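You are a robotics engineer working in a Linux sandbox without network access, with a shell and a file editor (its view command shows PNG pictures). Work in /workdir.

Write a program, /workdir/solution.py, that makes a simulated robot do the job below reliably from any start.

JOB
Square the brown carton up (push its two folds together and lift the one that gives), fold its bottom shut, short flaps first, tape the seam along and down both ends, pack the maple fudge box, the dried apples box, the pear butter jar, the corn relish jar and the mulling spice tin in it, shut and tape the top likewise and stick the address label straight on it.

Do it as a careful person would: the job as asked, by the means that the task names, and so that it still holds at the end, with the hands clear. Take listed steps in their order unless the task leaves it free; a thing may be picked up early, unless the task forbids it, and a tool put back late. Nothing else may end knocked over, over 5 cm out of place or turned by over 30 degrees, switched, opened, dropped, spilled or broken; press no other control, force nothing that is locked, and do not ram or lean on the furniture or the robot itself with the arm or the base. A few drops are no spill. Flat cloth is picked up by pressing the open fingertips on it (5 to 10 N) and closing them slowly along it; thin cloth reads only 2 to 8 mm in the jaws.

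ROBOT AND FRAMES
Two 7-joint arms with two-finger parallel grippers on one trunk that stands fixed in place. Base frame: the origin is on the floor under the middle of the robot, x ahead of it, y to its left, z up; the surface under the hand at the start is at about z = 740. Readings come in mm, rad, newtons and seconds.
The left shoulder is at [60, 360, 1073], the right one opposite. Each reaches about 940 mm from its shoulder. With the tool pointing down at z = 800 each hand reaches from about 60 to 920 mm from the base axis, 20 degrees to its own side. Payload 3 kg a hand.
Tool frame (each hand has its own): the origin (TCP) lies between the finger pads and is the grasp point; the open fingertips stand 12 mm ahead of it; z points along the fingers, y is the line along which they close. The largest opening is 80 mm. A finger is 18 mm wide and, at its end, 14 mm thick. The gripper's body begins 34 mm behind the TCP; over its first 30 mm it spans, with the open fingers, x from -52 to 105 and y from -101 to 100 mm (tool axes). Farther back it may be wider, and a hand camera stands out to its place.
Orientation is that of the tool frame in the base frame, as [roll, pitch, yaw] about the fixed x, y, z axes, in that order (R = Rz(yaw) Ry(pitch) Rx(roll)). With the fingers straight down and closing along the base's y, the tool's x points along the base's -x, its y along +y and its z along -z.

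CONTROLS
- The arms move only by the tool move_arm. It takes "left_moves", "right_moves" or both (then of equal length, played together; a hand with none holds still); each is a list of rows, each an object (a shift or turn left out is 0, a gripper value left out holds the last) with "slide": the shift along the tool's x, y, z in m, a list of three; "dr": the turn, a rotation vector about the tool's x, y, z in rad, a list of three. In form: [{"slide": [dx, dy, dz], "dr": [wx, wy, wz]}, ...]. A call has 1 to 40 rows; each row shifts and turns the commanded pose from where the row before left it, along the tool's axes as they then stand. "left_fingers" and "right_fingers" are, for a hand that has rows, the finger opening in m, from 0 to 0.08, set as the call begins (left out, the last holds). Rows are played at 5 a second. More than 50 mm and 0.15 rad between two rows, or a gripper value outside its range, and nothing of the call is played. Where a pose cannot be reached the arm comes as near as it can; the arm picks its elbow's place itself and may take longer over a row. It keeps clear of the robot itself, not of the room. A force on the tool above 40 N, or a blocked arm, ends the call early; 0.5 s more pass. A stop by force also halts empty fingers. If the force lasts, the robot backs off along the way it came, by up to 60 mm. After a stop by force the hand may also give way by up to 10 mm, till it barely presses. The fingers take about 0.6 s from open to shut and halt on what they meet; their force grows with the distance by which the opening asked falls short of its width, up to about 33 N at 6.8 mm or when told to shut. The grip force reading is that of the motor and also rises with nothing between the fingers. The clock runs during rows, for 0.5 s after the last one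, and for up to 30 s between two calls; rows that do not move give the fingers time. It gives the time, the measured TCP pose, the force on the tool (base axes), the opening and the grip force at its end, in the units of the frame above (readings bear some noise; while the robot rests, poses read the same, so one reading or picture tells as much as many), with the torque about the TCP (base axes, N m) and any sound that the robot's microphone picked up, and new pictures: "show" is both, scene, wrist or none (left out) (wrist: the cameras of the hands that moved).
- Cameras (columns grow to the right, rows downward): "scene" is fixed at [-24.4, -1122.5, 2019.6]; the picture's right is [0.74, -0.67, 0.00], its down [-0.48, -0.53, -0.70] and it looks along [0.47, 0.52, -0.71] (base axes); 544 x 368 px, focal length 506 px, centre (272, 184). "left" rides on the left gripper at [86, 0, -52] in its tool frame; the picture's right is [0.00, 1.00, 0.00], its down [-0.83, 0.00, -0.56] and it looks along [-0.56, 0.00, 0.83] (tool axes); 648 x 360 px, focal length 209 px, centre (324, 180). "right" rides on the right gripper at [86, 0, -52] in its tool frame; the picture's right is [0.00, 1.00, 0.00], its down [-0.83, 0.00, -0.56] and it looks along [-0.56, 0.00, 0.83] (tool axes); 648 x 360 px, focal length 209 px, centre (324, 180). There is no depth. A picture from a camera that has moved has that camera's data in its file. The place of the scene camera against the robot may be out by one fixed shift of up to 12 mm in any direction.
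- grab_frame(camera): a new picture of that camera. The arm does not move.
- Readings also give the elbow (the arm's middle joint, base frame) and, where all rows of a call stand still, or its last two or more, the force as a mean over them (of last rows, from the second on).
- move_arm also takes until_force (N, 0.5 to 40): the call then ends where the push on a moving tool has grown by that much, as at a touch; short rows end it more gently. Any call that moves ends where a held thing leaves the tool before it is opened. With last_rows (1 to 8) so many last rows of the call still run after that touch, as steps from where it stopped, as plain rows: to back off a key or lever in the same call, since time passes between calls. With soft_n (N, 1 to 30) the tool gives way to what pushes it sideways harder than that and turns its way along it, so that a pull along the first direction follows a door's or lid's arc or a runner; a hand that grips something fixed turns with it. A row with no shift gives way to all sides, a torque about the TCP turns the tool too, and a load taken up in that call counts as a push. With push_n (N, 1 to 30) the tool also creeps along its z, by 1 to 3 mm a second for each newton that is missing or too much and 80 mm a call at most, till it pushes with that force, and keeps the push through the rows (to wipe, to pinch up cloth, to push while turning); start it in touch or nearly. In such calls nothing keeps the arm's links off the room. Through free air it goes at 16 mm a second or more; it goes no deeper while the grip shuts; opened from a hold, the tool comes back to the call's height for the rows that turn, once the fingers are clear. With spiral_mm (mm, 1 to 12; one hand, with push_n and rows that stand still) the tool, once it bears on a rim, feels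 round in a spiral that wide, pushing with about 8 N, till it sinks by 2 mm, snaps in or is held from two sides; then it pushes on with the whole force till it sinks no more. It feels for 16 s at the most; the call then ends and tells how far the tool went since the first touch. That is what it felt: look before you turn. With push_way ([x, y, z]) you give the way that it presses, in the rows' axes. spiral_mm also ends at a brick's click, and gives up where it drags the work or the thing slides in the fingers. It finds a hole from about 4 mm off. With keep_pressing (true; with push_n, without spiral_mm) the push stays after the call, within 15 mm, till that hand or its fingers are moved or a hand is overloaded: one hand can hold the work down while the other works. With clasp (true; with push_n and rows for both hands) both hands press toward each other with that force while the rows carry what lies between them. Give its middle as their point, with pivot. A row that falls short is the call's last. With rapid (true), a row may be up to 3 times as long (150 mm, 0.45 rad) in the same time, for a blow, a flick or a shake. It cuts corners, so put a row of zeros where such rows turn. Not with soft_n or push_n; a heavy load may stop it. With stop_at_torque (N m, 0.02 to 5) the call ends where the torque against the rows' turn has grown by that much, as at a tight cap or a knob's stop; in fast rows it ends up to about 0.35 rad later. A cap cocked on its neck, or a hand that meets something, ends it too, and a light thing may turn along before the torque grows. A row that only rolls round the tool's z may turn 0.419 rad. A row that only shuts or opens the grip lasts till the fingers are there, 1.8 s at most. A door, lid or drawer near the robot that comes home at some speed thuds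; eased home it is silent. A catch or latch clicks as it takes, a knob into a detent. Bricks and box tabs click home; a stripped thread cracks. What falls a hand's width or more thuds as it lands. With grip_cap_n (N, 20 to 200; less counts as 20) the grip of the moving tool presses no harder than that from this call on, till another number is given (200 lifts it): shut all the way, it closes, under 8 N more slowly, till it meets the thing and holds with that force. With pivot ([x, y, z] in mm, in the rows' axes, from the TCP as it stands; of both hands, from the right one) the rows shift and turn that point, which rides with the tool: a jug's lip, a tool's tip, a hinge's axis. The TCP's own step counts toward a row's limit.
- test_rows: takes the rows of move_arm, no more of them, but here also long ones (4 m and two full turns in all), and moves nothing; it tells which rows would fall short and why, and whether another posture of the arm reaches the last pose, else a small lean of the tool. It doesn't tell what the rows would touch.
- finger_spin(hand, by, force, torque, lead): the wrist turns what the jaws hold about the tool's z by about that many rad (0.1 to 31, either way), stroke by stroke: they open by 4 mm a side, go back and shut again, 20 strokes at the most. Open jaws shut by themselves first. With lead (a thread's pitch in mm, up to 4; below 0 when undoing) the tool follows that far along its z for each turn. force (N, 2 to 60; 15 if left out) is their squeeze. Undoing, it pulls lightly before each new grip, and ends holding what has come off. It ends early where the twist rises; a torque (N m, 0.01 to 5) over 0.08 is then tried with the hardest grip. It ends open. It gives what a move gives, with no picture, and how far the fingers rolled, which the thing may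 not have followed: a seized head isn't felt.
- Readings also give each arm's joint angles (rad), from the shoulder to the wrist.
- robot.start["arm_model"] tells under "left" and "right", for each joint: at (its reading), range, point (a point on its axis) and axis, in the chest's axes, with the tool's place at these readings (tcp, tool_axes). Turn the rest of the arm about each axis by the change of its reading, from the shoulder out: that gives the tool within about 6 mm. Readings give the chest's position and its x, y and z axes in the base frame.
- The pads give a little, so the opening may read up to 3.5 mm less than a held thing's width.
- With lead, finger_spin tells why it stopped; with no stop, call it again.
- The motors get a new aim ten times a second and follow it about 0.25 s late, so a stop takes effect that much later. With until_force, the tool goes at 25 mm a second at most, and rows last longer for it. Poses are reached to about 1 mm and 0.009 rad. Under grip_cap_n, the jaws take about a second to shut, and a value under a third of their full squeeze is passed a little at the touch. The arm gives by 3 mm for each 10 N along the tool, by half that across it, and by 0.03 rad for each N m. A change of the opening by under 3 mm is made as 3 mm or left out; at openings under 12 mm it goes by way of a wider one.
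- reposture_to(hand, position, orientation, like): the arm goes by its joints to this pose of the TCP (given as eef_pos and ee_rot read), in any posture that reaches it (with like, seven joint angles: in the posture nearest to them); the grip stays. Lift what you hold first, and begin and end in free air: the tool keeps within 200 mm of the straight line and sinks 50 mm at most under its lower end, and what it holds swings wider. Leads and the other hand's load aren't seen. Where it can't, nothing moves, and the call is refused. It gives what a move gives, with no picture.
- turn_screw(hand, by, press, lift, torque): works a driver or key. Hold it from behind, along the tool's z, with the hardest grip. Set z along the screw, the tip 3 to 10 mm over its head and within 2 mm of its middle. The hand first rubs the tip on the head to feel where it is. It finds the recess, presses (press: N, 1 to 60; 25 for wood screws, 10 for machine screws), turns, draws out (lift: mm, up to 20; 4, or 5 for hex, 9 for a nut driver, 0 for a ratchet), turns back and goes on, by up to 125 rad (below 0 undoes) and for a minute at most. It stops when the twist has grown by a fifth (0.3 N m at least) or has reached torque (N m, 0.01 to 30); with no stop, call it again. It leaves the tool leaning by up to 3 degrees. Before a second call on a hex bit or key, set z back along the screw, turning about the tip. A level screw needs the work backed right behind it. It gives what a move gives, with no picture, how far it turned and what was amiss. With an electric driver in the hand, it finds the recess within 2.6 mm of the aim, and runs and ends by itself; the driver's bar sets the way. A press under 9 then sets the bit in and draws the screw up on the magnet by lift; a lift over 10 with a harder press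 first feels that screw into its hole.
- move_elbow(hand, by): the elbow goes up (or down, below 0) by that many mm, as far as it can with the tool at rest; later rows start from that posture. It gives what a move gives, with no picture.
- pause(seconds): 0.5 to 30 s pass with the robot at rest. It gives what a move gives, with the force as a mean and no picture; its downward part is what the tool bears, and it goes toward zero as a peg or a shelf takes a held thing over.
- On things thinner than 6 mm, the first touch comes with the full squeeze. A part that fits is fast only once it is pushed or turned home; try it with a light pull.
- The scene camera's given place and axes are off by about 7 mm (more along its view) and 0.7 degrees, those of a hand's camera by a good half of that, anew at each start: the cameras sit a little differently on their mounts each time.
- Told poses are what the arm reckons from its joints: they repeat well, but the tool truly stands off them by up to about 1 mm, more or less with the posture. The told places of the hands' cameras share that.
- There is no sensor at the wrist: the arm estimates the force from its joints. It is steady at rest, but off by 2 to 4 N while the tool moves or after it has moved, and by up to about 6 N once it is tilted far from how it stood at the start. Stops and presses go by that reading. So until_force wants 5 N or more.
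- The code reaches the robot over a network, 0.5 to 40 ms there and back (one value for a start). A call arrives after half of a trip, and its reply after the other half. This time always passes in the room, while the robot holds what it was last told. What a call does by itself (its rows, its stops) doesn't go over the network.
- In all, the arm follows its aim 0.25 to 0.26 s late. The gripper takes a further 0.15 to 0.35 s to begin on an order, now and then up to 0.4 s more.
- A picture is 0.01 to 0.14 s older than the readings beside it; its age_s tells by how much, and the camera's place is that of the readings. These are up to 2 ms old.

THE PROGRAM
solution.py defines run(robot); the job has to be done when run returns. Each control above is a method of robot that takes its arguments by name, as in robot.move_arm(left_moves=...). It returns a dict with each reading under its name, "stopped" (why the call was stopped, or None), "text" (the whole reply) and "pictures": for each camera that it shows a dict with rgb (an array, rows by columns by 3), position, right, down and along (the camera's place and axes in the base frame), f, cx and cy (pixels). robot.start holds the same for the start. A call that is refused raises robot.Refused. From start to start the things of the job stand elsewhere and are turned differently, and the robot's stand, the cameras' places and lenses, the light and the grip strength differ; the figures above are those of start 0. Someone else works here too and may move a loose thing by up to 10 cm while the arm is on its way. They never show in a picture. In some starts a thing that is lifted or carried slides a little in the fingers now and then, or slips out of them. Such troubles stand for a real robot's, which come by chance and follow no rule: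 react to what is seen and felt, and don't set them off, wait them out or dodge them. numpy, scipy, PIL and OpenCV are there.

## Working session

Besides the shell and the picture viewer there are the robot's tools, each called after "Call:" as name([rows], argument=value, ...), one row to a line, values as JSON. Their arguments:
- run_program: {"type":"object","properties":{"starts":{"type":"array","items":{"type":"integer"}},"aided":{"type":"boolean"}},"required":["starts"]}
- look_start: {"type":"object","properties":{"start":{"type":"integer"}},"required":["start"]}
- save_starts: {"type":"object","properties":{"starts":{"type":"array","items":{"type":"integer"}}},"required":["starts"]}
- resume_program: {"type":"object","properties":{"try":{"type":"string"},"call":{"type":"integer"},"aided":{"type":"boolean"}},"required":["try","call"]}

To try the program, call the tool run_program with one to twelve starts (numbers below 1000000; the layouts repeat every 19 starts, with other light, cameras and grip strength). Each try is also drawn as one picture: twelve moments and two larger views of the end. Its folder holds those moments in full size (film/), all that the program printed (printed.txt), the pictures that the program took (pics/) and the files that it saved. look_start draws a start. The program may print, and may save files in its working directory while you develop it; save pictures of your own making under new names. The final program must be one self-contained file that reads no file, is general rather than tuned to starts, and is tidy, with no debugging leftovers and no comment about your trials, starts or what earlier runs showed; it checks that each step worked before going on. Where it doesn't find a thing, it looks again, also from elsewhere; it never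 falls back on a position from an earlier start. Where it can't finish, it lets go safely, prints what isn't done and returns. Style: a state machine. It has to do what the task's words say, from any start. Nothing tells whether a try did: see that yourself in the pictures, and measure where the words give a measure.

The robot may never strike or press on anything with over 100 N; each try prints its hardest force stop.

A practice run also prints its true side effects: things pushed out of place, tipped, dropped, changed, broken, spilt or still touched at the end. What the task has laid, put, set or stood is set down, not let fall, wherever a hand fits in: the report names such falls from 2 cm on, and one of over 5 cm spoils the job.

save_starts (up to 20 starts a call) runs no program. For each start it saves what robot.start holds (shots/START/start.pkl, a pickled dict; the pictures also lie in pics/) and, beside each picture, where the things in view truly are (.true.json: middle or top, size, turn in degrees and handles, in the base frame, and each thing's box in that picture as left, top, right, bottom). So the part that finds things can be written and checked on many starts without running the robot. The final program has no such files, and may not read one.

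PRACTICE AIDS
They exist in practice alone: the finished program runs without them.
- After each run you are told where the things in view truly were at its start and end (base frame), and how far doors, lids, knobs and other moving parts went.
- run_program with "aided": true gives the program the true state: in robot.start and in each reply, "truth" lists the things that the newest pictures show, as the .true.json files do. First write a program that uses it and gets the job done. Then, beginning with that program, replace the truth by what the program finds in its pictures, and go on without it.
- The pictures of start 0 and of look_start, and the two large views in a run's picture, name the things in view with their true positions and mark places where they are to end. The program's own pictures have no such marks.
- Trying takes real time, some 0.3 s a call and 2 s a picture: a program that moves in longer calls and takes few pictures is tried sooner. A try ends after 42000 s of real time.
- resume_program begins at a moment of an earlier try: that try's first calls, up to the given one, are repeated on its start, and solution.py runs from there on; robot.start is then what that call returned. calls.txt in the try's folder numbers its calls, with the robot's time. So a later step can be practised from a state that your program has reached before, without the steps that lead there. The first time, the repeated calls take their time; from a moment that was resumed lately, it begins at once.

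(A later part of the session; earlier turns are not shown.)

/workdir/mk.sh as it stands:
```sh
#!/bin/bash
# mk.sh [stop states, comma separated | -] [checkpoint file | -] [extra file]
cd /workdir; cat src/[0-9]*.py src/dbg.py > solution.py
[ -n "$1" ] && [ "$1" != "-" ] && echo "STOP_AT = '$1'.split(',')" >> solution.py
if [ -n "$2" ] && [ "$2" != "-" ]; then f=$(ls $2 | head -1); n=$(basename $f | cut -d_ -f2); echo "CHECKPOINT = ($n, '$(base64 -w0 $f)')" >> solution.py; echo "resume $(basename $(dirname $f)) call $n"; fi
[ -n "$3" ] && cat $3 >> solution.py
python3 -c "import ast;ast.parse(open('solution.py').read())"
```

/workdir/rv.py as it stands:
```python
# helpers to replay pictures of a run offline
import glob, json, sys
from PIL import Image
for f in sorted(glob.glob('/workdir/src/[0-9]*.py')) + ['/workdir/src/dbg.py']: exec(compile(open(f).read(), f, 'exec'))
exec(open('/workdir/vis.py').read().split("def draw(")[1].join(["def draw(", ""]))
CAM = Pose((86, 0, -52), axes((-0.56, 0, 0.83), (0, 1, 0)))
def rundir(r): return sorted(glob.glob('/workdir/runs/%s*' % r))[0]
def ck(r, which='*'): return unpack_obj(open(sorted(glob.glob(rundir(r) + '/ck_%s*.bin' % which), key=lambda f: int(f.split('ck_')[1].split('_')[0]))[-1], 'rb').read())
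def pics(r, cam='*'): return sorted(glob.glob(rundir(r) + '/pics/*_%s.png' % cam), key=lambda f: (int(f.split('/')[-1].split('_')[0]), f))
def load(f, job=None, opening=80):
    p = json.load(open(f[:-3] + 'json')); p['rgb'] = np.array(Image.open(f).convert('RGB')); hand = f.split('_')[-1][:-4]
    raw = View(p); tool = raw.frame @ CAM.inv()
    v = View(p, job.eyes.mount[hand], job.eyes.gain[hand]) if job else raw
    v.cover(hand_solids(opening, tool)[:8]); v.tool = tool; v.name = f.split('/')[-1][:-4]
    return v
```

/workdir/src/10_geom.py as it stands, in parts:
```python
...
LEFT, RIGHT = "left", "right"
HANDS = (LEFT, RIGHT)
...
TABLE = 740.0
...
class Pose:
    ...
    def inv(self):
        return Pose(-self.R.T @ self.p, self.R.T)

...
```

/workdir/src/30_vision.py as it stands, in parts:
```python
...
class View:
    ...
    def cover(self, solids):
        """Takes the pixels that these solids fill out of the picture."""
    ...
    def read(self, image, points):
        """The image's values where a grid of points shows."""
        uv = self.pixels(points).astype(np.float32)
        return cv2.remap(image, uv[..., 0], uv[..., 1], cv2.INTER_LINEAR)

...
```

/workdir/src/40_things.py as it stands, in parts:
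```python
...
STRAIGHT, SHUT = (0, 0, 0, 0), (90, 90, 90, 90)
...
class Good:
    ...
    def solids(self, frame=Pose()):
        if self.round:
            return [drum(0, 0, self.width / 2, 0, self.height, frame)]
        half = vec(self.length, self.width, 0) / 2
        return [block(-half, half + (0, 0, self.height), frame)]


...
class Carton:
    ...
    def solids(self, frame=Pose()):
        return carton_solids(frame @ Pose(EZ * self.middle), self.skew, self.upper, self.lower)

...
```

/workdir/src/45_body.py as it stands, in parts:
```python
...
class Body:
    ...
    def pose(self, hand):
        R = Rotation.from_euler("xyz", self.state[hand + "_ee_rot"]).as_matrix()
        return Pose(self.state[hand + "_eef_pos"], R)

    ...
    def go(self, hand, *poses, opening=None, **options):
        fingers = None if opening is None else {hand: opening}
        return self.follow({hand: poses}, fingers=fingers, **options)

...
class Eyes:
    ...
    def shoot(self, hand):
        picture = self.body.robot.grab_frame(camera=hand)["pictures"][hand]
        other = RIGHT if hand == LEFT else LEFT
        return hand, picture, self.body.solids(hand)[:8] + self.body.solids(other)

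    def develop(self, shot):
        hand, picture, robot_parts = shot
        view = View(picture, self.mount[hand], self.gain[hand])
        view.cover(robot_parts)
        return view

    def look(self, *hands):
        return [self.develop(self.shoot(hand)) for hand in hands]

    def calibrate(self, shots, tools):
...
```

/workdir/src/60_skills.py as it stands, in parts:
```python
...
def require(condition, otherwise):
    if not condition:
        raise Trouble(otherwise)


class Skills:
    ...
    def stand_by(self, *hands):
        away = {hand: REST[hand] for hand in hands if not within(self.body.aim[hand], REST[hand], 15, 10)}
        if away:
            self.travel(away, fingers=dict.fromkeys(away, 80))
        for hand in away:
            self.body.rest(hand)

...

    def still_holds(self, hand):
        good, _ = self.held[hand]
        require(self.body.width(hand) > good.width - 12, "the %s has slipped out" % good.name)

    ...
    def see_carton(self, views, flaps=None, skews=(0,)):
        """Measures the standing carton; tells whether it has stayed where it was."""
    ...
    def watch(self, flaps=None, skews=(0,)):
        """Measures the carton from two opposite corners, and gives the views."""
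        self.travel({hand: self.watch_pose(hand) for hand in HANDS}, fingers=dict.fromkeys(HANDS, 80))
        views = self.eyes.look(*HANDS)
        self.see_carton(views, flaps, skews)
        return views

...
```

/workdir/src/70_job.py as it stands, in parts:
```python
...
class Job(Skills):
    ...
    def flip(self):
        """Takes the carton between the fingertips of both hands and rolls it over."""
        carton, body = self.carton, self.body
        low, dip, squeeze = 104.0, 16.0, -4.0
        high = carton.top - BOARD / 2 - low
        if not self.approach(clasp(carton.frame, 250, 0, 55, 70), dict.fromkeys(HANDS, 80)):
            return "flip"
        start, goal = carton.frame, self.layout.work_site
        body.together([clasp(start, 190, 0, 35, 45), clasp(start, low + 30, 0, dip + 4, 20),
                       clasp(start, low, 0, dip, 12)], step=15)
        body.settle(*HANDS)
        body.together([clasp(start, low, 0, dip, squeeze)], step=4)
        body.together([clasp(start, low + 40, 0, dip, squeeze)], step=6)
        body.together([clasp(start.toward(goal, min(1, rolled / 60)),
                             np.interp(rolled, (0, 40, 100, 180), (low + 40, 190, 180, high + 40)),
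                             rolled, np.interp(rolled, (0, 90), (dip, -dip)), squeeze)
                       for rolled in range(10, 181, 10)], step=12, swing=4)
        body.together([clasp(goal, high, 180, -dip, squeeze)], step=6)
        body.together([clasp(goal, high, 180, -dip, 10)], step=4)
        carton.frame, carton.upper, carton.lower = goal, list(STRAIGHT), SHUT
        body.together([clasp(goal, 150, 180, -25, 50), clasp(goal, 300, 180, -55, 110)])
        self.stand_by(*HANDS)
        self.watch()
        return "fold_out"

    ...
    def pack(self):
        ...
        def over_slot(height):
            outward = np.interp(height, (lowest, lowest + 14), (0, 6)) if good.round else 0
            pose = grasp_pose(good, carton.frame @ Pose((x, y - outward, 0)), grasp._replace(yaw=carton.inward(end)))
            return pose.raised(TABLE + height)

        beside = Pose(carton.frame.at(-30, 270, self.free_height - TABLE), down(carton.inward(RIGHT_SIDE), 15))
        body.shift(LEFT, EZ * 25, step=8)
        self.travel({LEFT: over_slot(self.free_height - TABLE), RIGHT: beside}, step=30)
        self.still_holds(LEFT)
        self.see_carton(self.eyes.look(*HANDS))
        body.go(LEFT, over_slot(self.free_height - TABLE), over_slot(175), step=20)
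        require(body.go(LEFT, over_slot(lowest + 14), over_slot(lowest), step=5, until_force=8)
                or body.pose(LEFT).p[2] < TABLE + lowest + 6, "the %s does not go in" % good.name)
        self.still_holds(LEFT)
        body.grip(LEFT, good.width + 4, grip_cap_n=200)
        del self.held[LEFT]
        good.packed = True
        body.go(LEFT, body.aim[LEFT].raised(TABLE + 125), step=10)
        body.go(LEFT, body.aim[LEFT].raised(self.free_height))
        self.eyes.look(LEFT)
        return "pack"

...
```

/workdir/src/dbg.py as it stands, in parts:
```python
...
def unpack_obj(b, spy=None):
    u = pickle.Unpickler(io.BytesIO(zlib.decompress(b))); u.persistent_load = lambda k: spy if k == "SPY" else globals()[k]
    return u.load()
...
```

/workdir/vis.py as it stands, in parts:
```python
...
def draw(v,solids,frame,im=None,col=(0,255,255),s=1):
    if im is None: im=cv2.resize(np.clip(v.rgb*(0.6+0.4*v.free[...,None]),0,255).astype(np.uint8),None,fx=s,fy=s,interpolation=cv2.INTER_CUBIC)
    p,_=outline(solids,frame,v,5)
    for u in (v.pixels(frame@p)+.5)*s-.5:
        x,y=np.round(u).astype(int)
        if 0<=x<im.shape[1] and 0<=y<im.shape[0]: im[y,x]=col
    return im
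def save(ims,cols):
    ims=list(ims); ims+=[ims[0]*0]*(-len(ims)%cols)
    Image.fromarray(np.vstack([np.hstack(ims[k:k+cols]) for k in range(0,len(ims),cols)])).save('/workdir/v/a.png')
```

View /workdir/runs/063_start42/film.png

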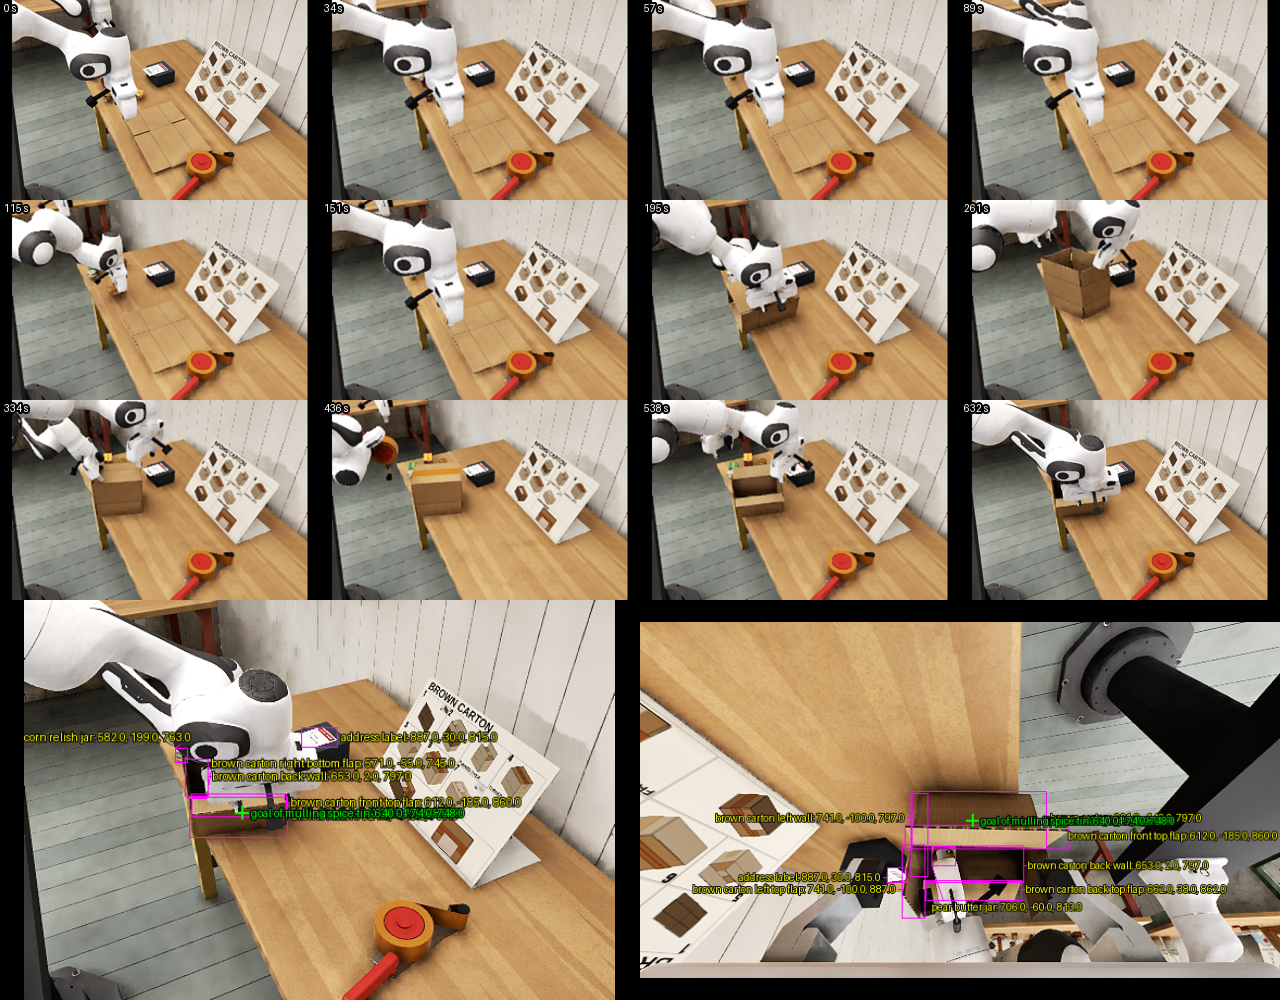

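```bash
cd /workdir; rm -f v/a.png; python3 - <<'EOF'
exec(open('rv.py').read())
job=ck('063','252')
recs=unpack_obj(open(rundir('063')+'/seen.bin','rb').read())
P=pics('063')
print([p.split('/')[-1] for p in P])
ims=[]
for r,fs in zip([r for r in recs if r['kind']=='see_carton'],[('288','289'),('305','306'),('322','323')]):
    for f in fs:
        v=load([p for p in P if '/'+f+'_' in p][0],job,48 if f in('288','305','322') else 80)
        c=r['after']
        ims.append(draw(v,c.solids(),c.frame))
for f in ('296','313'):
    v=load([p for p in P if '/'+f+'_' in p][0],job,52); ims.append(draw(v,c.solids(),c.frame))
save(ims,2)
EOF
tail -22 runs/062_start42/log.txt
```

```text
['279_right.png', '283_left.png', '288_left.png', '289_right.png', '296_left.png', '300_left.png', '305_left.png', '306_right.png', '313_left.png', '317_left.png', '322_left.png', '323_right.png']
   (65 s)
== fold_out #227 t=516
  #228 t=521 L[652 -15 981] e[-0.1  0.4  0.1] F[-0.6  0.2  2.4] w59.6 R[ 623 -127  980] e[-0.  -0.1 -0.7] F[ 2.2 -1.4  0.5] w59.9 
 >#230 see_carton [637.4 -70.4] 165.7 sk88 [0 0 0 0] true [ 0.3 77.1 57. ] yaw-3 tilt90 fb90 ft0 kb90 kt0 kw92 lb89 lw87 rb89 rw87 sc0.38 2.1s
  #231 t=525 L[653 -12 927] e[ 0.2 -1.2  0.9] F[0.4 0.1 0.4] w59.6 R[ 622 -129  927] e[-0.4  0.9  1. ] F[-0.5 -1.9  0.9] w59.9 
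  #232 t=532 L[666  38 823] e[1.9 3.  0.7] F[-0.2  5.1  3.5] w59.6 R[ 609 -178  823] e[-1.  -2.3  1. ] F[-1.5 -2.6  0.9] w59.9 
  #233 t=536 L[680  93 953] e[ 1.  -0.6  0.9] F[-1.2  1.5  1.1] w59.6 R[ 595 -235  952] e[-0.  -0.3 -0.3] F[ 1.3 -2.4 -0.5] w59.9 
  #234 t=538 L[542  78 985] e[ 0.7 -0.  -0.1] F[ 0.3  0.4 -0.1] w79.5 R[ 733 -218  985] e[-0.7  0.4  0. ] F[-1.1 -0.8  0.5] w79.9 
 >#236 see_carton [637.  -70.5] 167.5 sk88 [-83   0 -76   0] true [-1.  78.2 57. ] yaw-1 tilt90 ft-79 kt-77 kw92 lb89 lw87 rw87 sc0.50 3.1s
   (34 s)
== pack #236 t=538
  #237 t=546 R[ 540 -481 1059] e[ 0.  -0.8 -1.1] F[-0.3  0.3  0.3] w79.9 
  #238 t=546 repose R[ 540 -481 1060] e[0.3 0.2 0.9] F[-0.3  0.7  0.3] w79.9 
  #239 t=550 L[719 334 820] e[ 0.6 -0.5 -0.1] F[-1.1  0.6  1.6] w62.5 
 >#240 see_good maple [718.1 332.5] true [-0.1 -1.2 18. ] yaw+1 tilt0 sc0.78 0.4s
  #241 t=553 L[718 334 776] e[-0.3 -0.4 -1.5] F[-1.4  0.5  2.2] w62.5 
  #242 t=556 L[718 334 776] e[-0.4 -0.3 -1.3] F[-1.   0.4  1.9] w46.2 
  #243 t=557 L[718 334 801] e[-1.1 -0.5 -1.5] F[-0.7  2.   0.7] w46.2 
  #244 t=563 L[687 -85 972] e[ 2.5 20.3 -2.9] F[ 0.7  1.1 -1.1] w46.2 R[ 739 -216  982] e[ 0.7 -0.3 -2.2] F[-0.6  0.4 -0.6] w79.9 left hand out of reach, approached as far as the arm can: row 25 (row 25: the arm would meet the other arm; short by 21.0 mm and 0.087 rad)
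   (31 s)
== give_up #244 t=563
   (0 s)
```

View /workdir/v/a.png

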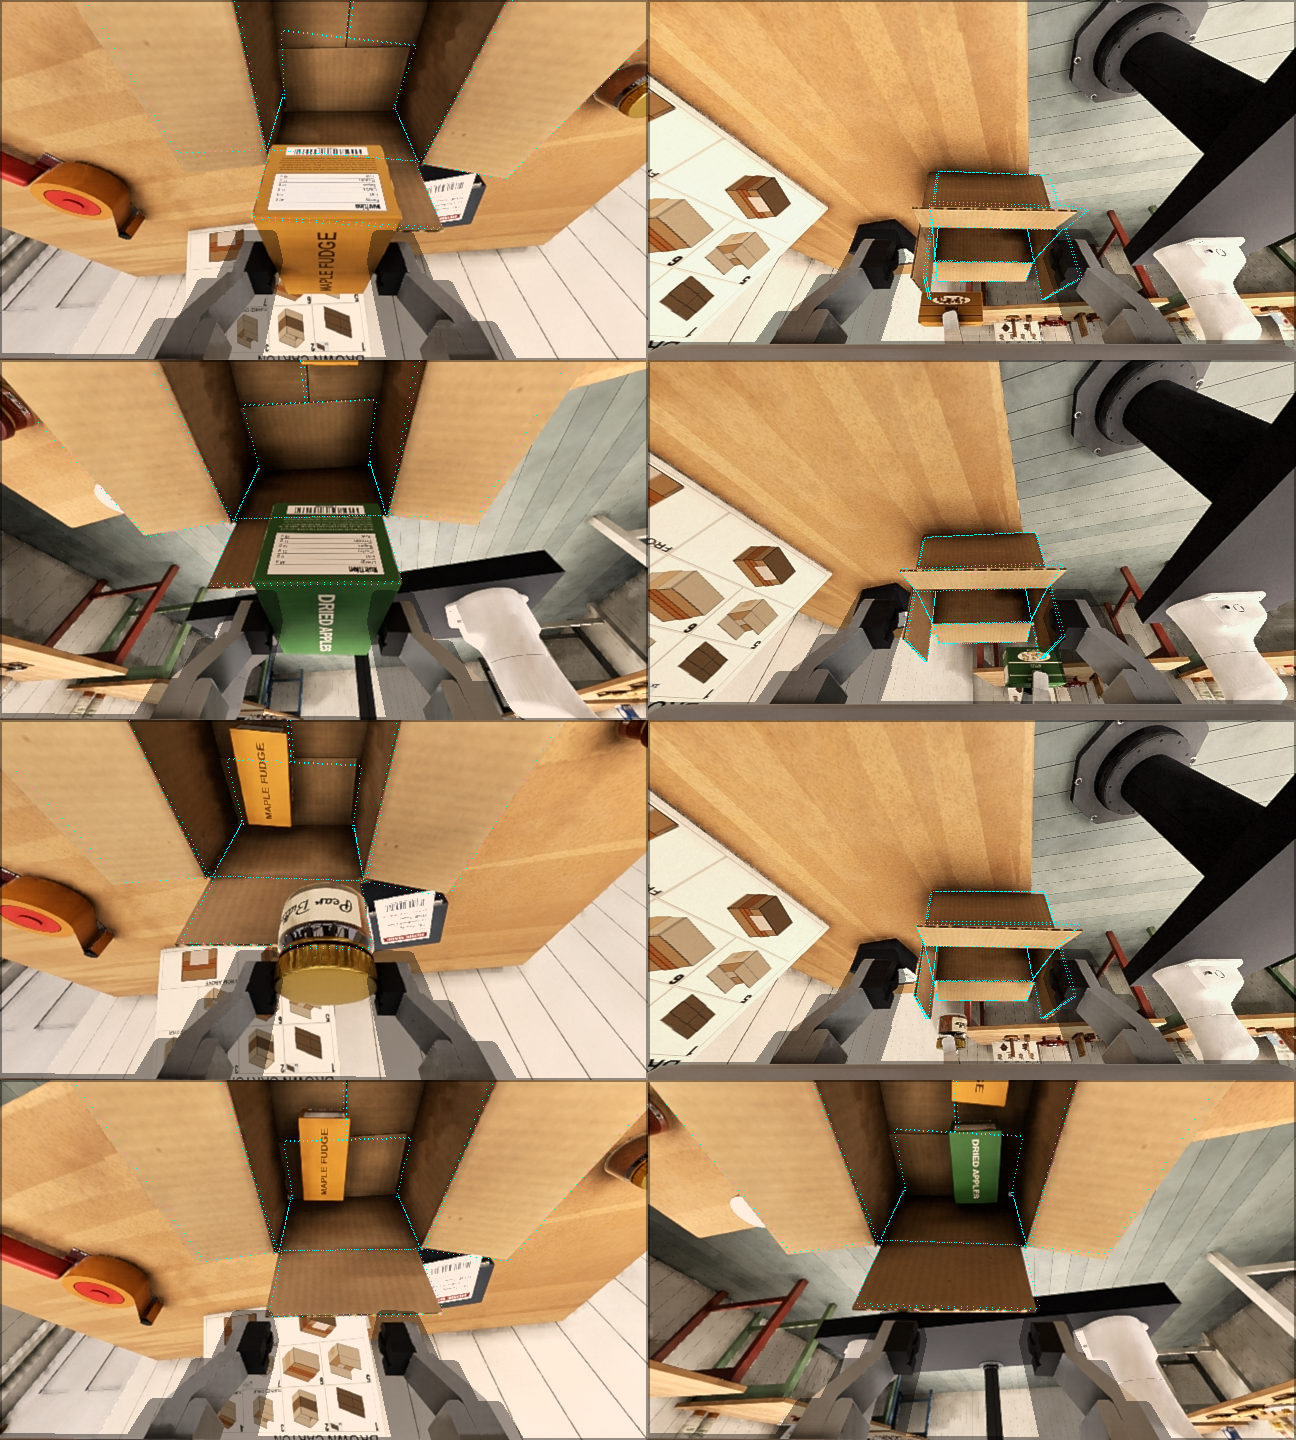

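```bash
cd /workdir; python3 - <<'EOF'
s=open('src/70_job.py').read()
s=s.replace('''        carton.frame, carton.upper, carton.lower = goal, list(STRAIGHT), SHUT
''','''        carton.frame, carton.skew, carton.upper, carton.lower = goal, 180 - carton.skew, list(STRAIGHT), SHUT
''')
s=s.replace('''        self.stand_by(*HANDS)
        self.watch()
        return "fold_out"''','''        self.stand_by(*HANDS)
        self.watch(skews=range(-2, 3))
        return "fold_out"''')
s=s.replace('''        self.see_carton(self.eyes.look(*HANDS))
        body.go(LEFT, over_slot(self.free_height - TABLE), over_slot(175), step=20)
        require(body.go(LEFT, over_slot(lowest + 14), over_slot(lowest), step=5, until_force=8)
                or body.pose(LEFT).p[2] < TABLE + lowest + 6, "the %s does not go in" % good.name)
''','''        self.see_carton(self.eyes.look(*HANDS, hidden=self.load(LEFT)))
        body.go(LEFT, over_slot(self.free_height - TABLE), over_slot(175), step=20)
        require(body.go(LEFT, over_slot(lowest + 22), step=5, until_force=8), "the %s does not go in" % good.name)
        body.go(LEFT, over_slot(lowest + 14), over_slot(lowest), step=3, until_force=20)
        require(body.pose(LEFT).p[2] < TABLE + lowest + 6, "the %s does not go down" % good.name)
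''')
open('src/70_job.py','w').write(s)
s=open('src/45_body.py').read()
s=s.replace('''    def look(self, *hands):
        return [self.develop(self.shoot(hand)) for hand in hands]
''','''    def look(self, *hands, hidden=()):
        views = [self.develop(self.shoot(hand)) for hand in hands]
        for view in views:
            view.cover(hidden)
        return views
''')
open('src/45_body.py','w').write(s)
s=open('src/60_skills.py').read()
s=s.replace('''    def still_holds(self, hand):''','''    def load(self, hand):
        """The solids of the good that a hand carries."""
        good, taken_at = self.held[hand]
        return good.solids(self.body.pose(hand) @ taken_at.inv() @ good.frame)

    def still_holds(self, hand):''')
open('src/60_skills.py','w').write(s)
EOF
cat > h_skew.py <<'EOF'
def HOOK(job):
    job.carton.skew = 92
EOF
./mk.sh long_flaps 'runs/062_start42/ck_236_pack.bin' h_skew.py
```

```text
resume 062_start42 call 236
```

Call:
resume_program(try="062_start42", call=236, aided=true)

```text
start 42: the program ran to its end; ended at 728 s after 97 calls; force stops 0; side effects: maple fudge box was let fall 4 cm into its place; dried apples box was let fall 3 cm into its place; pear butter jar was let fall 3 cm into its place; corn relish jar was let fall 3 cm into its place; mulling spice tin was let fall 4 cm into its place; picture: runs/064_start42/film.png
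truly, at the start (base frame, mm): brown carton middle [749.0, -267.0, 742.0], turned -91.0 degrees; maple fudge box middle [731.0, -48.0, 758.0], turned 129.0 degrees; brown carton inside top [700.0, -266.0, 818.0], turned -91.0 degrees; dried apples box middle [715.0, 56.0, 762.0], turned -82.0 degrees; pear butter jar middle [607.0, -17.0, 763.0], turned -108.0 degrees; corn relish jar middle [582.0, 199.0, 763.0], turned -92.0 degrees; mulling spice tin middle [631.0, 106.0, 760.0], turned -68.0 degrees; address label middle [887.0, 30.0, 815.0], turned -86.0 degrees; brown carton back bottom flap middle [654.0, -415.0, 751.0], turned to 0.0 degrees (shut 90.0, open 0.0); brown carton right bottom flap middle [657.0, -446.0, 744.0], turned to -0.0 degrees (shut 90.0, open 0.0); brown carton front bottom flap middle [655.0, -265.0, 742.0], turned to 0.0 degrees (shut 90.0, open 0.0); brown carton left bottom flap middle [660.0, -235.0, 748.0], turned to 0.0 degrees (shut 90.0, open 0.0); brown carton back wall middle [747.0, -417.0, 751.0], turned to 178.0 degrees (shut 90.0, open 0.0); brown carton right wall middle [747.0, -447.0, 744.0], turned to 2.0 degrees (shut 90.0, open 0.0); label feeder middle [913.0, 32.0, 777.0], turned -86.0 degrees; brown carton left wall middle [750.0, -237.0, 748.0], turned to 2.0 degrees (shut 90.0, open 0.0)
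truly, at the end (base frame, mm): brown carton middle [622.0, -147.0, 797.0], turned 165.0 degrees; maple fudge box middle [684.0, -109.0, 765.0], turned 166.0 degrees; dried apples box middle [577.0, -84.0, 769.0], turned 162.0 degrees; pear butter jar middle [702.0, -54.0, 771.0], turned -81.0 degrees; corn relish jar middle [587.0, -32.0, 771.0], turned 180.0 degrees; mulling spice tin middle [642.0, -52.0, 765.0], turned -32.0 degrees; address label middle [887.0, 30.0, 815.0], turned -86.0 degrees; brown carton right top flap middle [566.0, -51.0, 871.0], turned to 55.2 degrees (shut 90.0, open 0.0); brown carton left top flap middle [710.0, -92.0, 870.0], turned to 57.0 degrees (shut 90.0, open 0.0); brown carton front top flap middle [612.0, -183.0, 860.0], turned to -78.8 degrees (shut 90.0, open 0.0); brown carton back top flap middle [664.0, 39.0, 861.0], turned to -77.2 degrees (shut 90.0, open 0.0); brown carton right wall middle [535.0, -44.0, 797.0], turned to 87.4 degrees (shut 90.0, open 0.0); brown carton left wall middle [742.0, -99.0, 797.0], turned to 87.4 degrees (shut 90.0, open 0.0); brown carton back wall middle [655.0, 3.0, 797.0], turned to 92.6 degrees (shut 90.0, open 0.0); label feeder middle [913.0, 32.0, 777.0], turned -86.0 degrees; leaflet middle [1085.0, -322.0, 873.0], turned -90.0 degrees
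truly, parts that move: brown carton back bottom flap turns from 90 (shut) to 0 (open) degrees: 0 at the start, 0 to 90.1 on the way, 90 at the end; brown carton right bottom flap turns from 90 (shut) to 0 (open) degrees: -0 at the start, -0 to 89.8 on the way, 89.7 at the end; brown carton front bottom flap turns from 90 (shut) to 0 (open) degrees: 0 at the start, 0 to 90.1 on the way, 90 at the end; brown carton left bottom flap turns from 90 (shut) to 0 (open) degrees: 0 at the start, 0 to 89.8 on the way, 89.7 at the end; brown carton back wall turns from 90 (shut) to 0 (open) degrees: 178 at the start, 92.6 to 178 on the way, 92.6 at the end; brown carton right wall turns from 90 (shut) to 0 (open) degrees: 2 at the start, 2 to 87.4 on the way, 87.4 at the end; brown carton left wall turns from 90 (shut) to 0 (open) degrees: 2 at the start, 2 to 87.4 on the way, 87.4 at the end; brown carton left top flap turns from 90 (shut) to 0 (open) degrees: 0 at the start, 0 to 113.4 on the way, 57 at the end
ended after top_short #333 t=728
```

```bash
cd /workdir; grep -v "repose\|R\[ 540 -4\|R\[ 539 -4" runs/064_start42/log.txt | cut -c1-220
```

```text
== pack #236 t=0
  #239 t=547 L[719 333 819] e[ 0.5 -0.8 -0.7] F[ 0.7 -0.4  1.3] w62.5 
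 >#240 see_good maple [718.1 332.1] true [-0.5 -1.4 18. ] yaw+1 tilt0 sc0.77 0.4s
  #241 t=550 L[718 333 778] e[-0.4 -0.7 -0.3] F[0.  0.4 0.1] w62.5 
  #242 t=553 L[718 333 777] e[-0.6 -0.8 -0.6] F[-0.6  0.5  1.4] w46.2 
  #243 t=554 L[718 334 802] e[-0.5 -0.2 -0.8] F[-0.7  1.   2. ] w46.2 
  #244 t=559 L[ 684 -106  974] e[-1.2 -0.6 -1.1] F[-2.4 -0.6 -1.6] w46.2 R[ 608 -342  974] e[ 0.3 -1.4 -0.8] F[ 0.6 -0.9 -0.7] w79.9 
 >#246 see_carton [637.4 -72.1] 165.8 sk92 [-83   0 -76   0] true [-2.4 76.6 57. ] yaw+0 tilt90 fb90 ft-79 kt-77 kw92 lb89 lw87 sc0.58 3.0s
  #247 t=564 L[ 685 -108  915] e[0.4 0.2 0.4] F[-0.4 -1.2 -0.9] w46.2 
  #248 t=567 L[ 684 -108  848] e[-0.2  0.2  0.3] F[-1.2  1.2 -0.2] w46.2 
  #249 t=569 L[ 684 -109  826] e[-0.1 -0.4  1. ] F[-2.2  0.6  1.9] w46.2 
  #250 t=571 L[ 684 -109  826] e[-0.5 -0.4  0.2] F[-1.6  2.7  2.7] w52.2 
  #251 t=572 L[ 684 -108  865] e[-0.4  0.3 -0.4] F[-1.1  0.6 -0.7] w52.2 
  #252 t=573 L[ 684 -108  974] e[-0.1  0.4 -0.4] F[-1.5 -0.7  1.6] w52.2 
   (51 s)
== pack #253 t=573
  #256 t=581 L[609 266 820] e[-2.5 -0.5 -0.3] F[0.3 1.2 0.8] w65.1 
 >#257 see_good dried [610.8 264.6] true [-1.1 -1.1 22. ] yaw+0 tilt0 sc0.79 0.4s
  #258 t=584 L[611 266 786] e[ 0.1 -0.   0.5] F[0.9 1.9 1.7] w65.1 
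  #259 t=586 L[611 266 786] e[ 0.2  0.5 -0.2] F[-1.5  1.3  2.6] w48.5 
  #260 t=587 L[612 267 811] e[ 0.3  0.6 -0. ] F[-1.7  0.5 -0.2] w48.5 
  #261 t=592 L[575 -80 973] e[-1.4 -0.2 -1.4] F[-1.3 -0.9  1. ] w48.5 R[ 600 -341  975] e[-0.2  0.1  0.3] F[-1.3 -0.3 -1. ] w79.9 
 >#263 see_carton [638.3 -74.2] 165.8 sk92 [-83   0 -76   0] true [-1.6 76.7 57. ] yaw-1 tilt90 fb90 ft-79 kt-76 kw92 rb89 rw87 sc0.57 2.8s
  #264 t=596 L[577 -82 915] e[-0.1  0.3 -0.3] F[-1.2 -1.1 -1.2] w48.5 
  #265 t=599 L[577 -82 847] e[-0.2  0.6  0. ] F[-1.4 -1.7 -1.6] w48.5 
  #266 t=602 L[577 -83 825] e[-0.1 -0.3  0.4] F[-0.2 -1.9  1.5] w48.5 
  #267 t=603 L[577 -82 825] e[ 0.6  0.5 -0.1] F[ 0.3 -1.2  0.8] w53.6 
  #268 t=604 L[577 -81 865] e[ 0.4  1.  -0.1] F[-0.7 -0.3  0.9] w53.6 
  #269 t=606 L[576 -82 975] e[-0.6  0.8  0.1] F[-1.6 -0.1  1. ] w53.6 
   (48 s)
== pack #270 t=606
  #273 t=614 L[783 242 822] e[ 3.3 -1.   1.6] F[-0.1  0.6  2. ] w62.5 
 >#274 see_good pear  [779.4 241.3] true [-1.5 -0.9 23. ] yaw-67 tilt0 sc0.65 0.3s
  #275 t=616 L[779 243 788] e[-0.7  0.4 -1.2] F[-0.1 -1.2  3.2] w62.5 
  #276 t=619 L[779 243 788] e[-0.7  0.4 -0.9] F[-0.4 -2.1  3.6] w45.1 
  #277 t=620 L[779 243 813] e[-0.9  0.4 -0.5] F[-0.8 -0.7 -0.1] w45.1 
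  #278 t=624 L[704 -59 974] e[-0.5 -0.1 -0.6] F[-0.6 -0.5 -0.7] w45.1 R[ 601 -343  975] e[-0.3  0.3  0.4] F[ 0.3 -1.9  0.1] w79.9 
 >#280 see_carton [637.1 -75. ] 165.8 sk92 [-83   0 -76   0] true [-2.5 75.7 57. ] yaw-1 tilt90 ft-79 kb90 kt-76 kw92 lb89 lw87 sc0.57 2.8s
  #281 t=628 L[703 -60 914] e[ 0.   0.2 -0.9] F[ 0.2  1.2 -0.5] w45.1 
  #282 t=632 L[703 -59 846] e[-0.3  0.4 -1.1] F[-0.4 -0.2 -1.8] w45.1 
  #283 t=634 L[701 -65 825] e[-0.6  0.7 -0.5] F[-1.7  2.6  1.6] w45.1 
  #284 t=636 L[701 -65 825] e[-0.8  0.4 -0.5] F[-0.8  0.3  2.9] w52.2 
  #285 t=637 L[700 -65 864] e[-1.2  0.4 -1.1] F[-0.8  0.9  0.5] w52.2 
  #286 t=638 L[701 -65 974] e[-0.7  0.8 -1.1] F[-0.8  0.7  0.5] w52.2 
   (44 s)
== pack #287 t=638
  #290 t=646 L[582 201 820] e[-0.9  1.1 -0.5] F[-0.2 -0.2  0.9] w62.9 
 >#291 see_good corn  [583.  197.6] true [-1.   1.4 23. ] yaw+88 tilt0 sc0.21 0.4s
  #292 t=649 L[584 199 789] e[ 0.  -0.   0.2] F[-1.8  1.1  2.4] w62.9 
  #293 t=651 L[584 199 789] e[ 0.1 -0.   0.1] F[-1.6  1.   2.1] w45.1 
  #294 t=652 L[583 199 814] e[-0.2 -0.4  0.4] F[-0.7  1.4  0.1] w45.1 
  #295 t=656 L[588 -31 974] e[ 1.4 -0.5 -0.2] F[-0.6 -0.6 -0.3] w45.1 R[ 600 -344  975] e[-0.  -0.4  0. ] F[-0.2 -0.5  0.1] w79.9 
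 >#297 see_carton [638.8 -72.5] 166.0 sk92 [-83   0 -76   0] true [-3.  77.1 57. ] yaw+0 tilt90 ft-78 kb90 kt-77 kw92 rb89 rw87 sc0.55 3.0s
  #298 t=661 L[588 -28 915] e[-0.2  0.   0.2] F[-1.2 -0.4 -1.5] w45.1 
  #299 t=664 L[588 -28 848] e[ 0.  -0.7  0.2] F[-1.8  1.9 -0.6] w45.1 
  #300 t=666 L[586 -34 826] e[-0.1  0.1  0.2] F[-0.5  1.   0.8] w45.1 
  #301 t=668 L[586 -34 825] e[-0.2 -0.2 -0.5] F[-0.8 -0.8  0.8] w52.2 
  #302 t=669 L[586 -34 864] e[-0.4 -0.1 -0.9] F[-0.6 -0.1 -0.2] w52.2 
  #303 t=670 L[586 -34 975] e[-0.4 -0.3 -0.1] F[-0.9 -1.  -0.3] w52.2 
   (38 s)
== pack #304 t=670
  #307 t=679 L[699 250 819] e[ 1.8 -1.  -0.8] F[-1.9 -0.5  0.2] w68.8 
 >#308 see_good mulli [697.5 253.1] true [-0.7 -0.8 20. ] yaw-28 tilt0 sc0.64 0.3s
  #309 t=681 L[697 252 782] e[-0.4 -0.1 -0.1] F[0.  0.1 0.1] w68.8 
  #310 t=684 L[697 252 782] e[-0.4 -0.3 -0.1] F[-0.2  0.1  0.1] w52.9 
  #311 t=685 L[697 252 806] e[-0.5  0.  -0.6] F[-1.4 -1.  -1.5] w52.9 
  #312 t=689 L[647 -46 975] e[-0.1  0.7  0.7] F[-0.3  0.3  0.7] w52.9 R[ 602 -342  974] e[-0.7 -0.2 -1.1] F[ 0.5 -1.5 -0.6] w79.9 
 >#314 see_carton [637.9 -72.1] 165.8 sk92 [-83   0 -76   0] true [-3.  76.5 57. ] yaw-1 tilt90 ft-78 kb90 kt-77 kw92 lw87 rw87 sc0.53 3.0s
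  #315 t=694 L[647 -47 915] e[ 0.4 -0.1  0. ] F[ 0.1 -0.2  0. ] w52.9 
  #316 t=697 L[647 -46 847] e[0.3 0.1 0.1] F[-0.5  1.   0.4] w52.9 
  #317 t=699 L[645 -52 825] e[-0.3 -0.1  0.3] F[-0.6  1.2  1.1] w52.9 
  #318 t=701 L[645 -52 825] e[-0.4 -0.2  0.5] F[-0.7  0.2  0.5] w57.7 
  #319 t=702 L[645 -52 865] e[-0.3 -0.1  0.2] F[-1.7 -1.6 -1. ] w57.7 
  #320 t=704 L[645 -52 974] e[-0.   0.3 -0.2] F[-0.5 -0.3 -0.5] w57.7 
   (37 s)
== pack #321 t=704
   (0 s)
== top_short #321 t=704
  #322 t=706 L[541  76 984] e[-0.5  0.3 -0.4] F[-1.5 -0.5  2.5] w79.9 R[ 735 -220  984] e[ 0.5  0.2 -1.1] F[-0.5  0.2 -1.1] w79.9 
 >#324 see_carton [638.4 -72.1] 165.6 sk92 [-77   0 -77   0] true [-2.8 76.6 57. ] yaw-1 tilt90 ft-78 kt-77 kw92 lb89 lw87 rw87 sc0.53 2.9s
  #325 t=712 L[504 -38 972] e[ 0.6 -0.3 -0.1] F[-1.9  1.9  1.2] w50.0 R[ 771 -106  975] e[ 0.1 -0.1  0.2] F[ 0.3 -1.2 -0.1] w50.0 
 >#327 see_carton [638.  -71.7] 165.6 sk92 [-77   0 -77   0] true [-3.3 77.  57. ] yaw-1 tilt90 ft-78 kt-77 kw92 lb89 lw87 rb89 rw87 sc0.56 2.7s
  #328 t=716 L[507 -39 917] e[-0.8 -0.4 -0. ] F[-1.9  0.2  2.6] w50.0 R[ 766 -105  920] e[ 0.5 -0.6  0.3] F[ 0.2  1.1 -0.6] w50.0 
  #329 t=722 L[569 -54 854] e[ 2.6 -1.1  4.4] F[ 3.6 -2.4  6.1] w50.0 R[708 -90 852] e[ 0.  -0.4  3.8] F[ 0.5 -2.4  5.4] w50.0 
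  #330 t=726 L[488 -33 984] e[-1.1  0.2 -0.5] F[-0.3  1.1  2.1] w50.0 R[ 784 -110  987] e[ 0.5 -0.8  0. ] F[-0.5 -1.3 -1.3] w50.0 
  #331 t=728 L[541  77 984] e[-0.9 -0.2 -0.2] F[-0.5 -0.8  0.1] w79.9 R[ 734 -220  985] e[ 0.2 -0.3  0.3] F[-1.5 -0.8 -1.6] w79.9 
 >#333 see_carton [638.4 -72.1] 165.2 sk92 [-77  57 -77  55] true [-3.2 76.7 57. ] yaw-0 tilt90 ft-78 kt-77 kw92 lb89 lt57 lw87 rb89 rt55 rw87 sc0.63 2.8s
   (37 s)
```

```bash
cd /workdir; ./mk.sh - 'runs/064_start42/ck_333_*.bin'
```

```text
resume 064_start42 call 333
```

Call:
resume_program(try="064_start42", call=333, aided=true)

```text
start 42: the program ran to its end; ended at 1032 s after 119 calls; force stops 0; side effects: maple fudge box was let fall 4 cm into its place; dried apples box was let fall 3 cm into its place; pear butter jar was let fall 3 cm into its place; corn relish jar was let fall 3 cm into its place; mulling spice tin was let fall 4 cm into its place; picture: runs/065_start42/film.png
truly, at the start (base frame, mm): brown carton middle [749.0, -267.0, 742.0], turned -91.0 degrees; maple fudge box middle [731.0, -48.0, 758.0], turned 129.0 degrees; brown carton inside top [700.0, -266.0, 818.0], turned -91.0 degrees; dried apples box middle [715.0, 56.0, 762.0], turned -82.0 degrees; pear butter jar middle [607.0, -17.0, 763.0], turned -108.0 degrees; corn relish jar middle [582.0, 199.0, 763.0], turned -92.0 degrees; mulling spice tin middle [631.0, 106.0, 760.0], turned -68.0 degrees; address label middle [887.0, 30.0, 815.0], turned -86.0 degrees; brown carton back bottom flap middle [654.0, -415.0, 751.0], turned to 0.0 degrees (shut 90.0, open 0.0); brown carton right bottom flap middle [657.0, -446.0, 744.0], turned to -0.0 degrees (shut 90.0, open 0.0); brown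 carton front bottom flap middle [655.0, -265.0, 742.0], turned to 0.0 degrees (shut 90.0, open 0.0); brown carton left bottom flap middle [660.0, -235.0, 748.0], turned to 0.0 degrees (shut 90.0, open 0.0); brown carton back wall middle [747.0, -417.0, 751.0], turned to 178.0 degrees (shut 90.0, open 0.0); brown carton right wall middle [747.0, -447.0, 744.0], turned to 2.0 degrees (shut 90.0, open 0.0); label feeder middle [913.0, 32.0, 777.0], turned -86.0 degrees; brown carton left wall middle [750.0, -237.0, 748.0], turned to 2.0 degrees (shut 90.0, open 0.0)
truly, at the end (base frame, mm): brown carton middle [656.0, -203.0, 797.0], turned -174.0 degrees; address label middle [645.0, -98.0, 855.0], turned -84.0 degrees; brown carton front top flap middle [652.0, -166.0, 853.0], turned to 90.2 degrees (shut 90.0, open 0.0); red tape gun middle [758.0, -598.0, 769.0], turned 18.0 degrees; brown carton right top flap middle [576.0, -133.0, 849.0], turned to 89.9 degrees (shut 90.0, open 0.0); brown carton right wall middle [538.0, -138.0, 797.0], turned to 87.4 degrees (shut 90.0, open 0.0)
truly, parts that move: brown carton back bottom flap turns from 90 (shut) to 0 (open) degrees: 0 at the start, 0 to 90.1 on the way, 90 at the end; brown carton right bottom flap turns from 90 (shut) to 0 (open) degrees: -0 at the start, -0 to 89.8 on the way, 89.7 at the end; brown carton front bottom flap turns from 90 (shut) to 0 (open) degrees: 0 at the start, 0 to 90.1 on the way, 90 at the end; brown carton left bottom flap turns from 90 (shut) to 0 (open) degrees: 0 at the start, 0 to 89.8 on the way, 89.7 at the end; brown carton back wall turns from 90 (shut) to 0 (open) degrees: 178 at the start, 92.6 to 178 on the way, 92.6 at the end; brown carton right wall turns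 from 90 (shut) to 0 (open) degrees: 2 at the start, 2 to 87.4 on the way, 87.4 at the end; brown carton left wall turns from 90 (shut) to 0 (open) degrees: 2 at the start, 2 to 87.4 on the way, 87.4 at the end; brown carton left top flap turns from 90 (shut) to 0 (open) degrees: 0 at the start, 0 to 113.4 on the way, 89.9 at the end
ended after finish #452 t=1032
```

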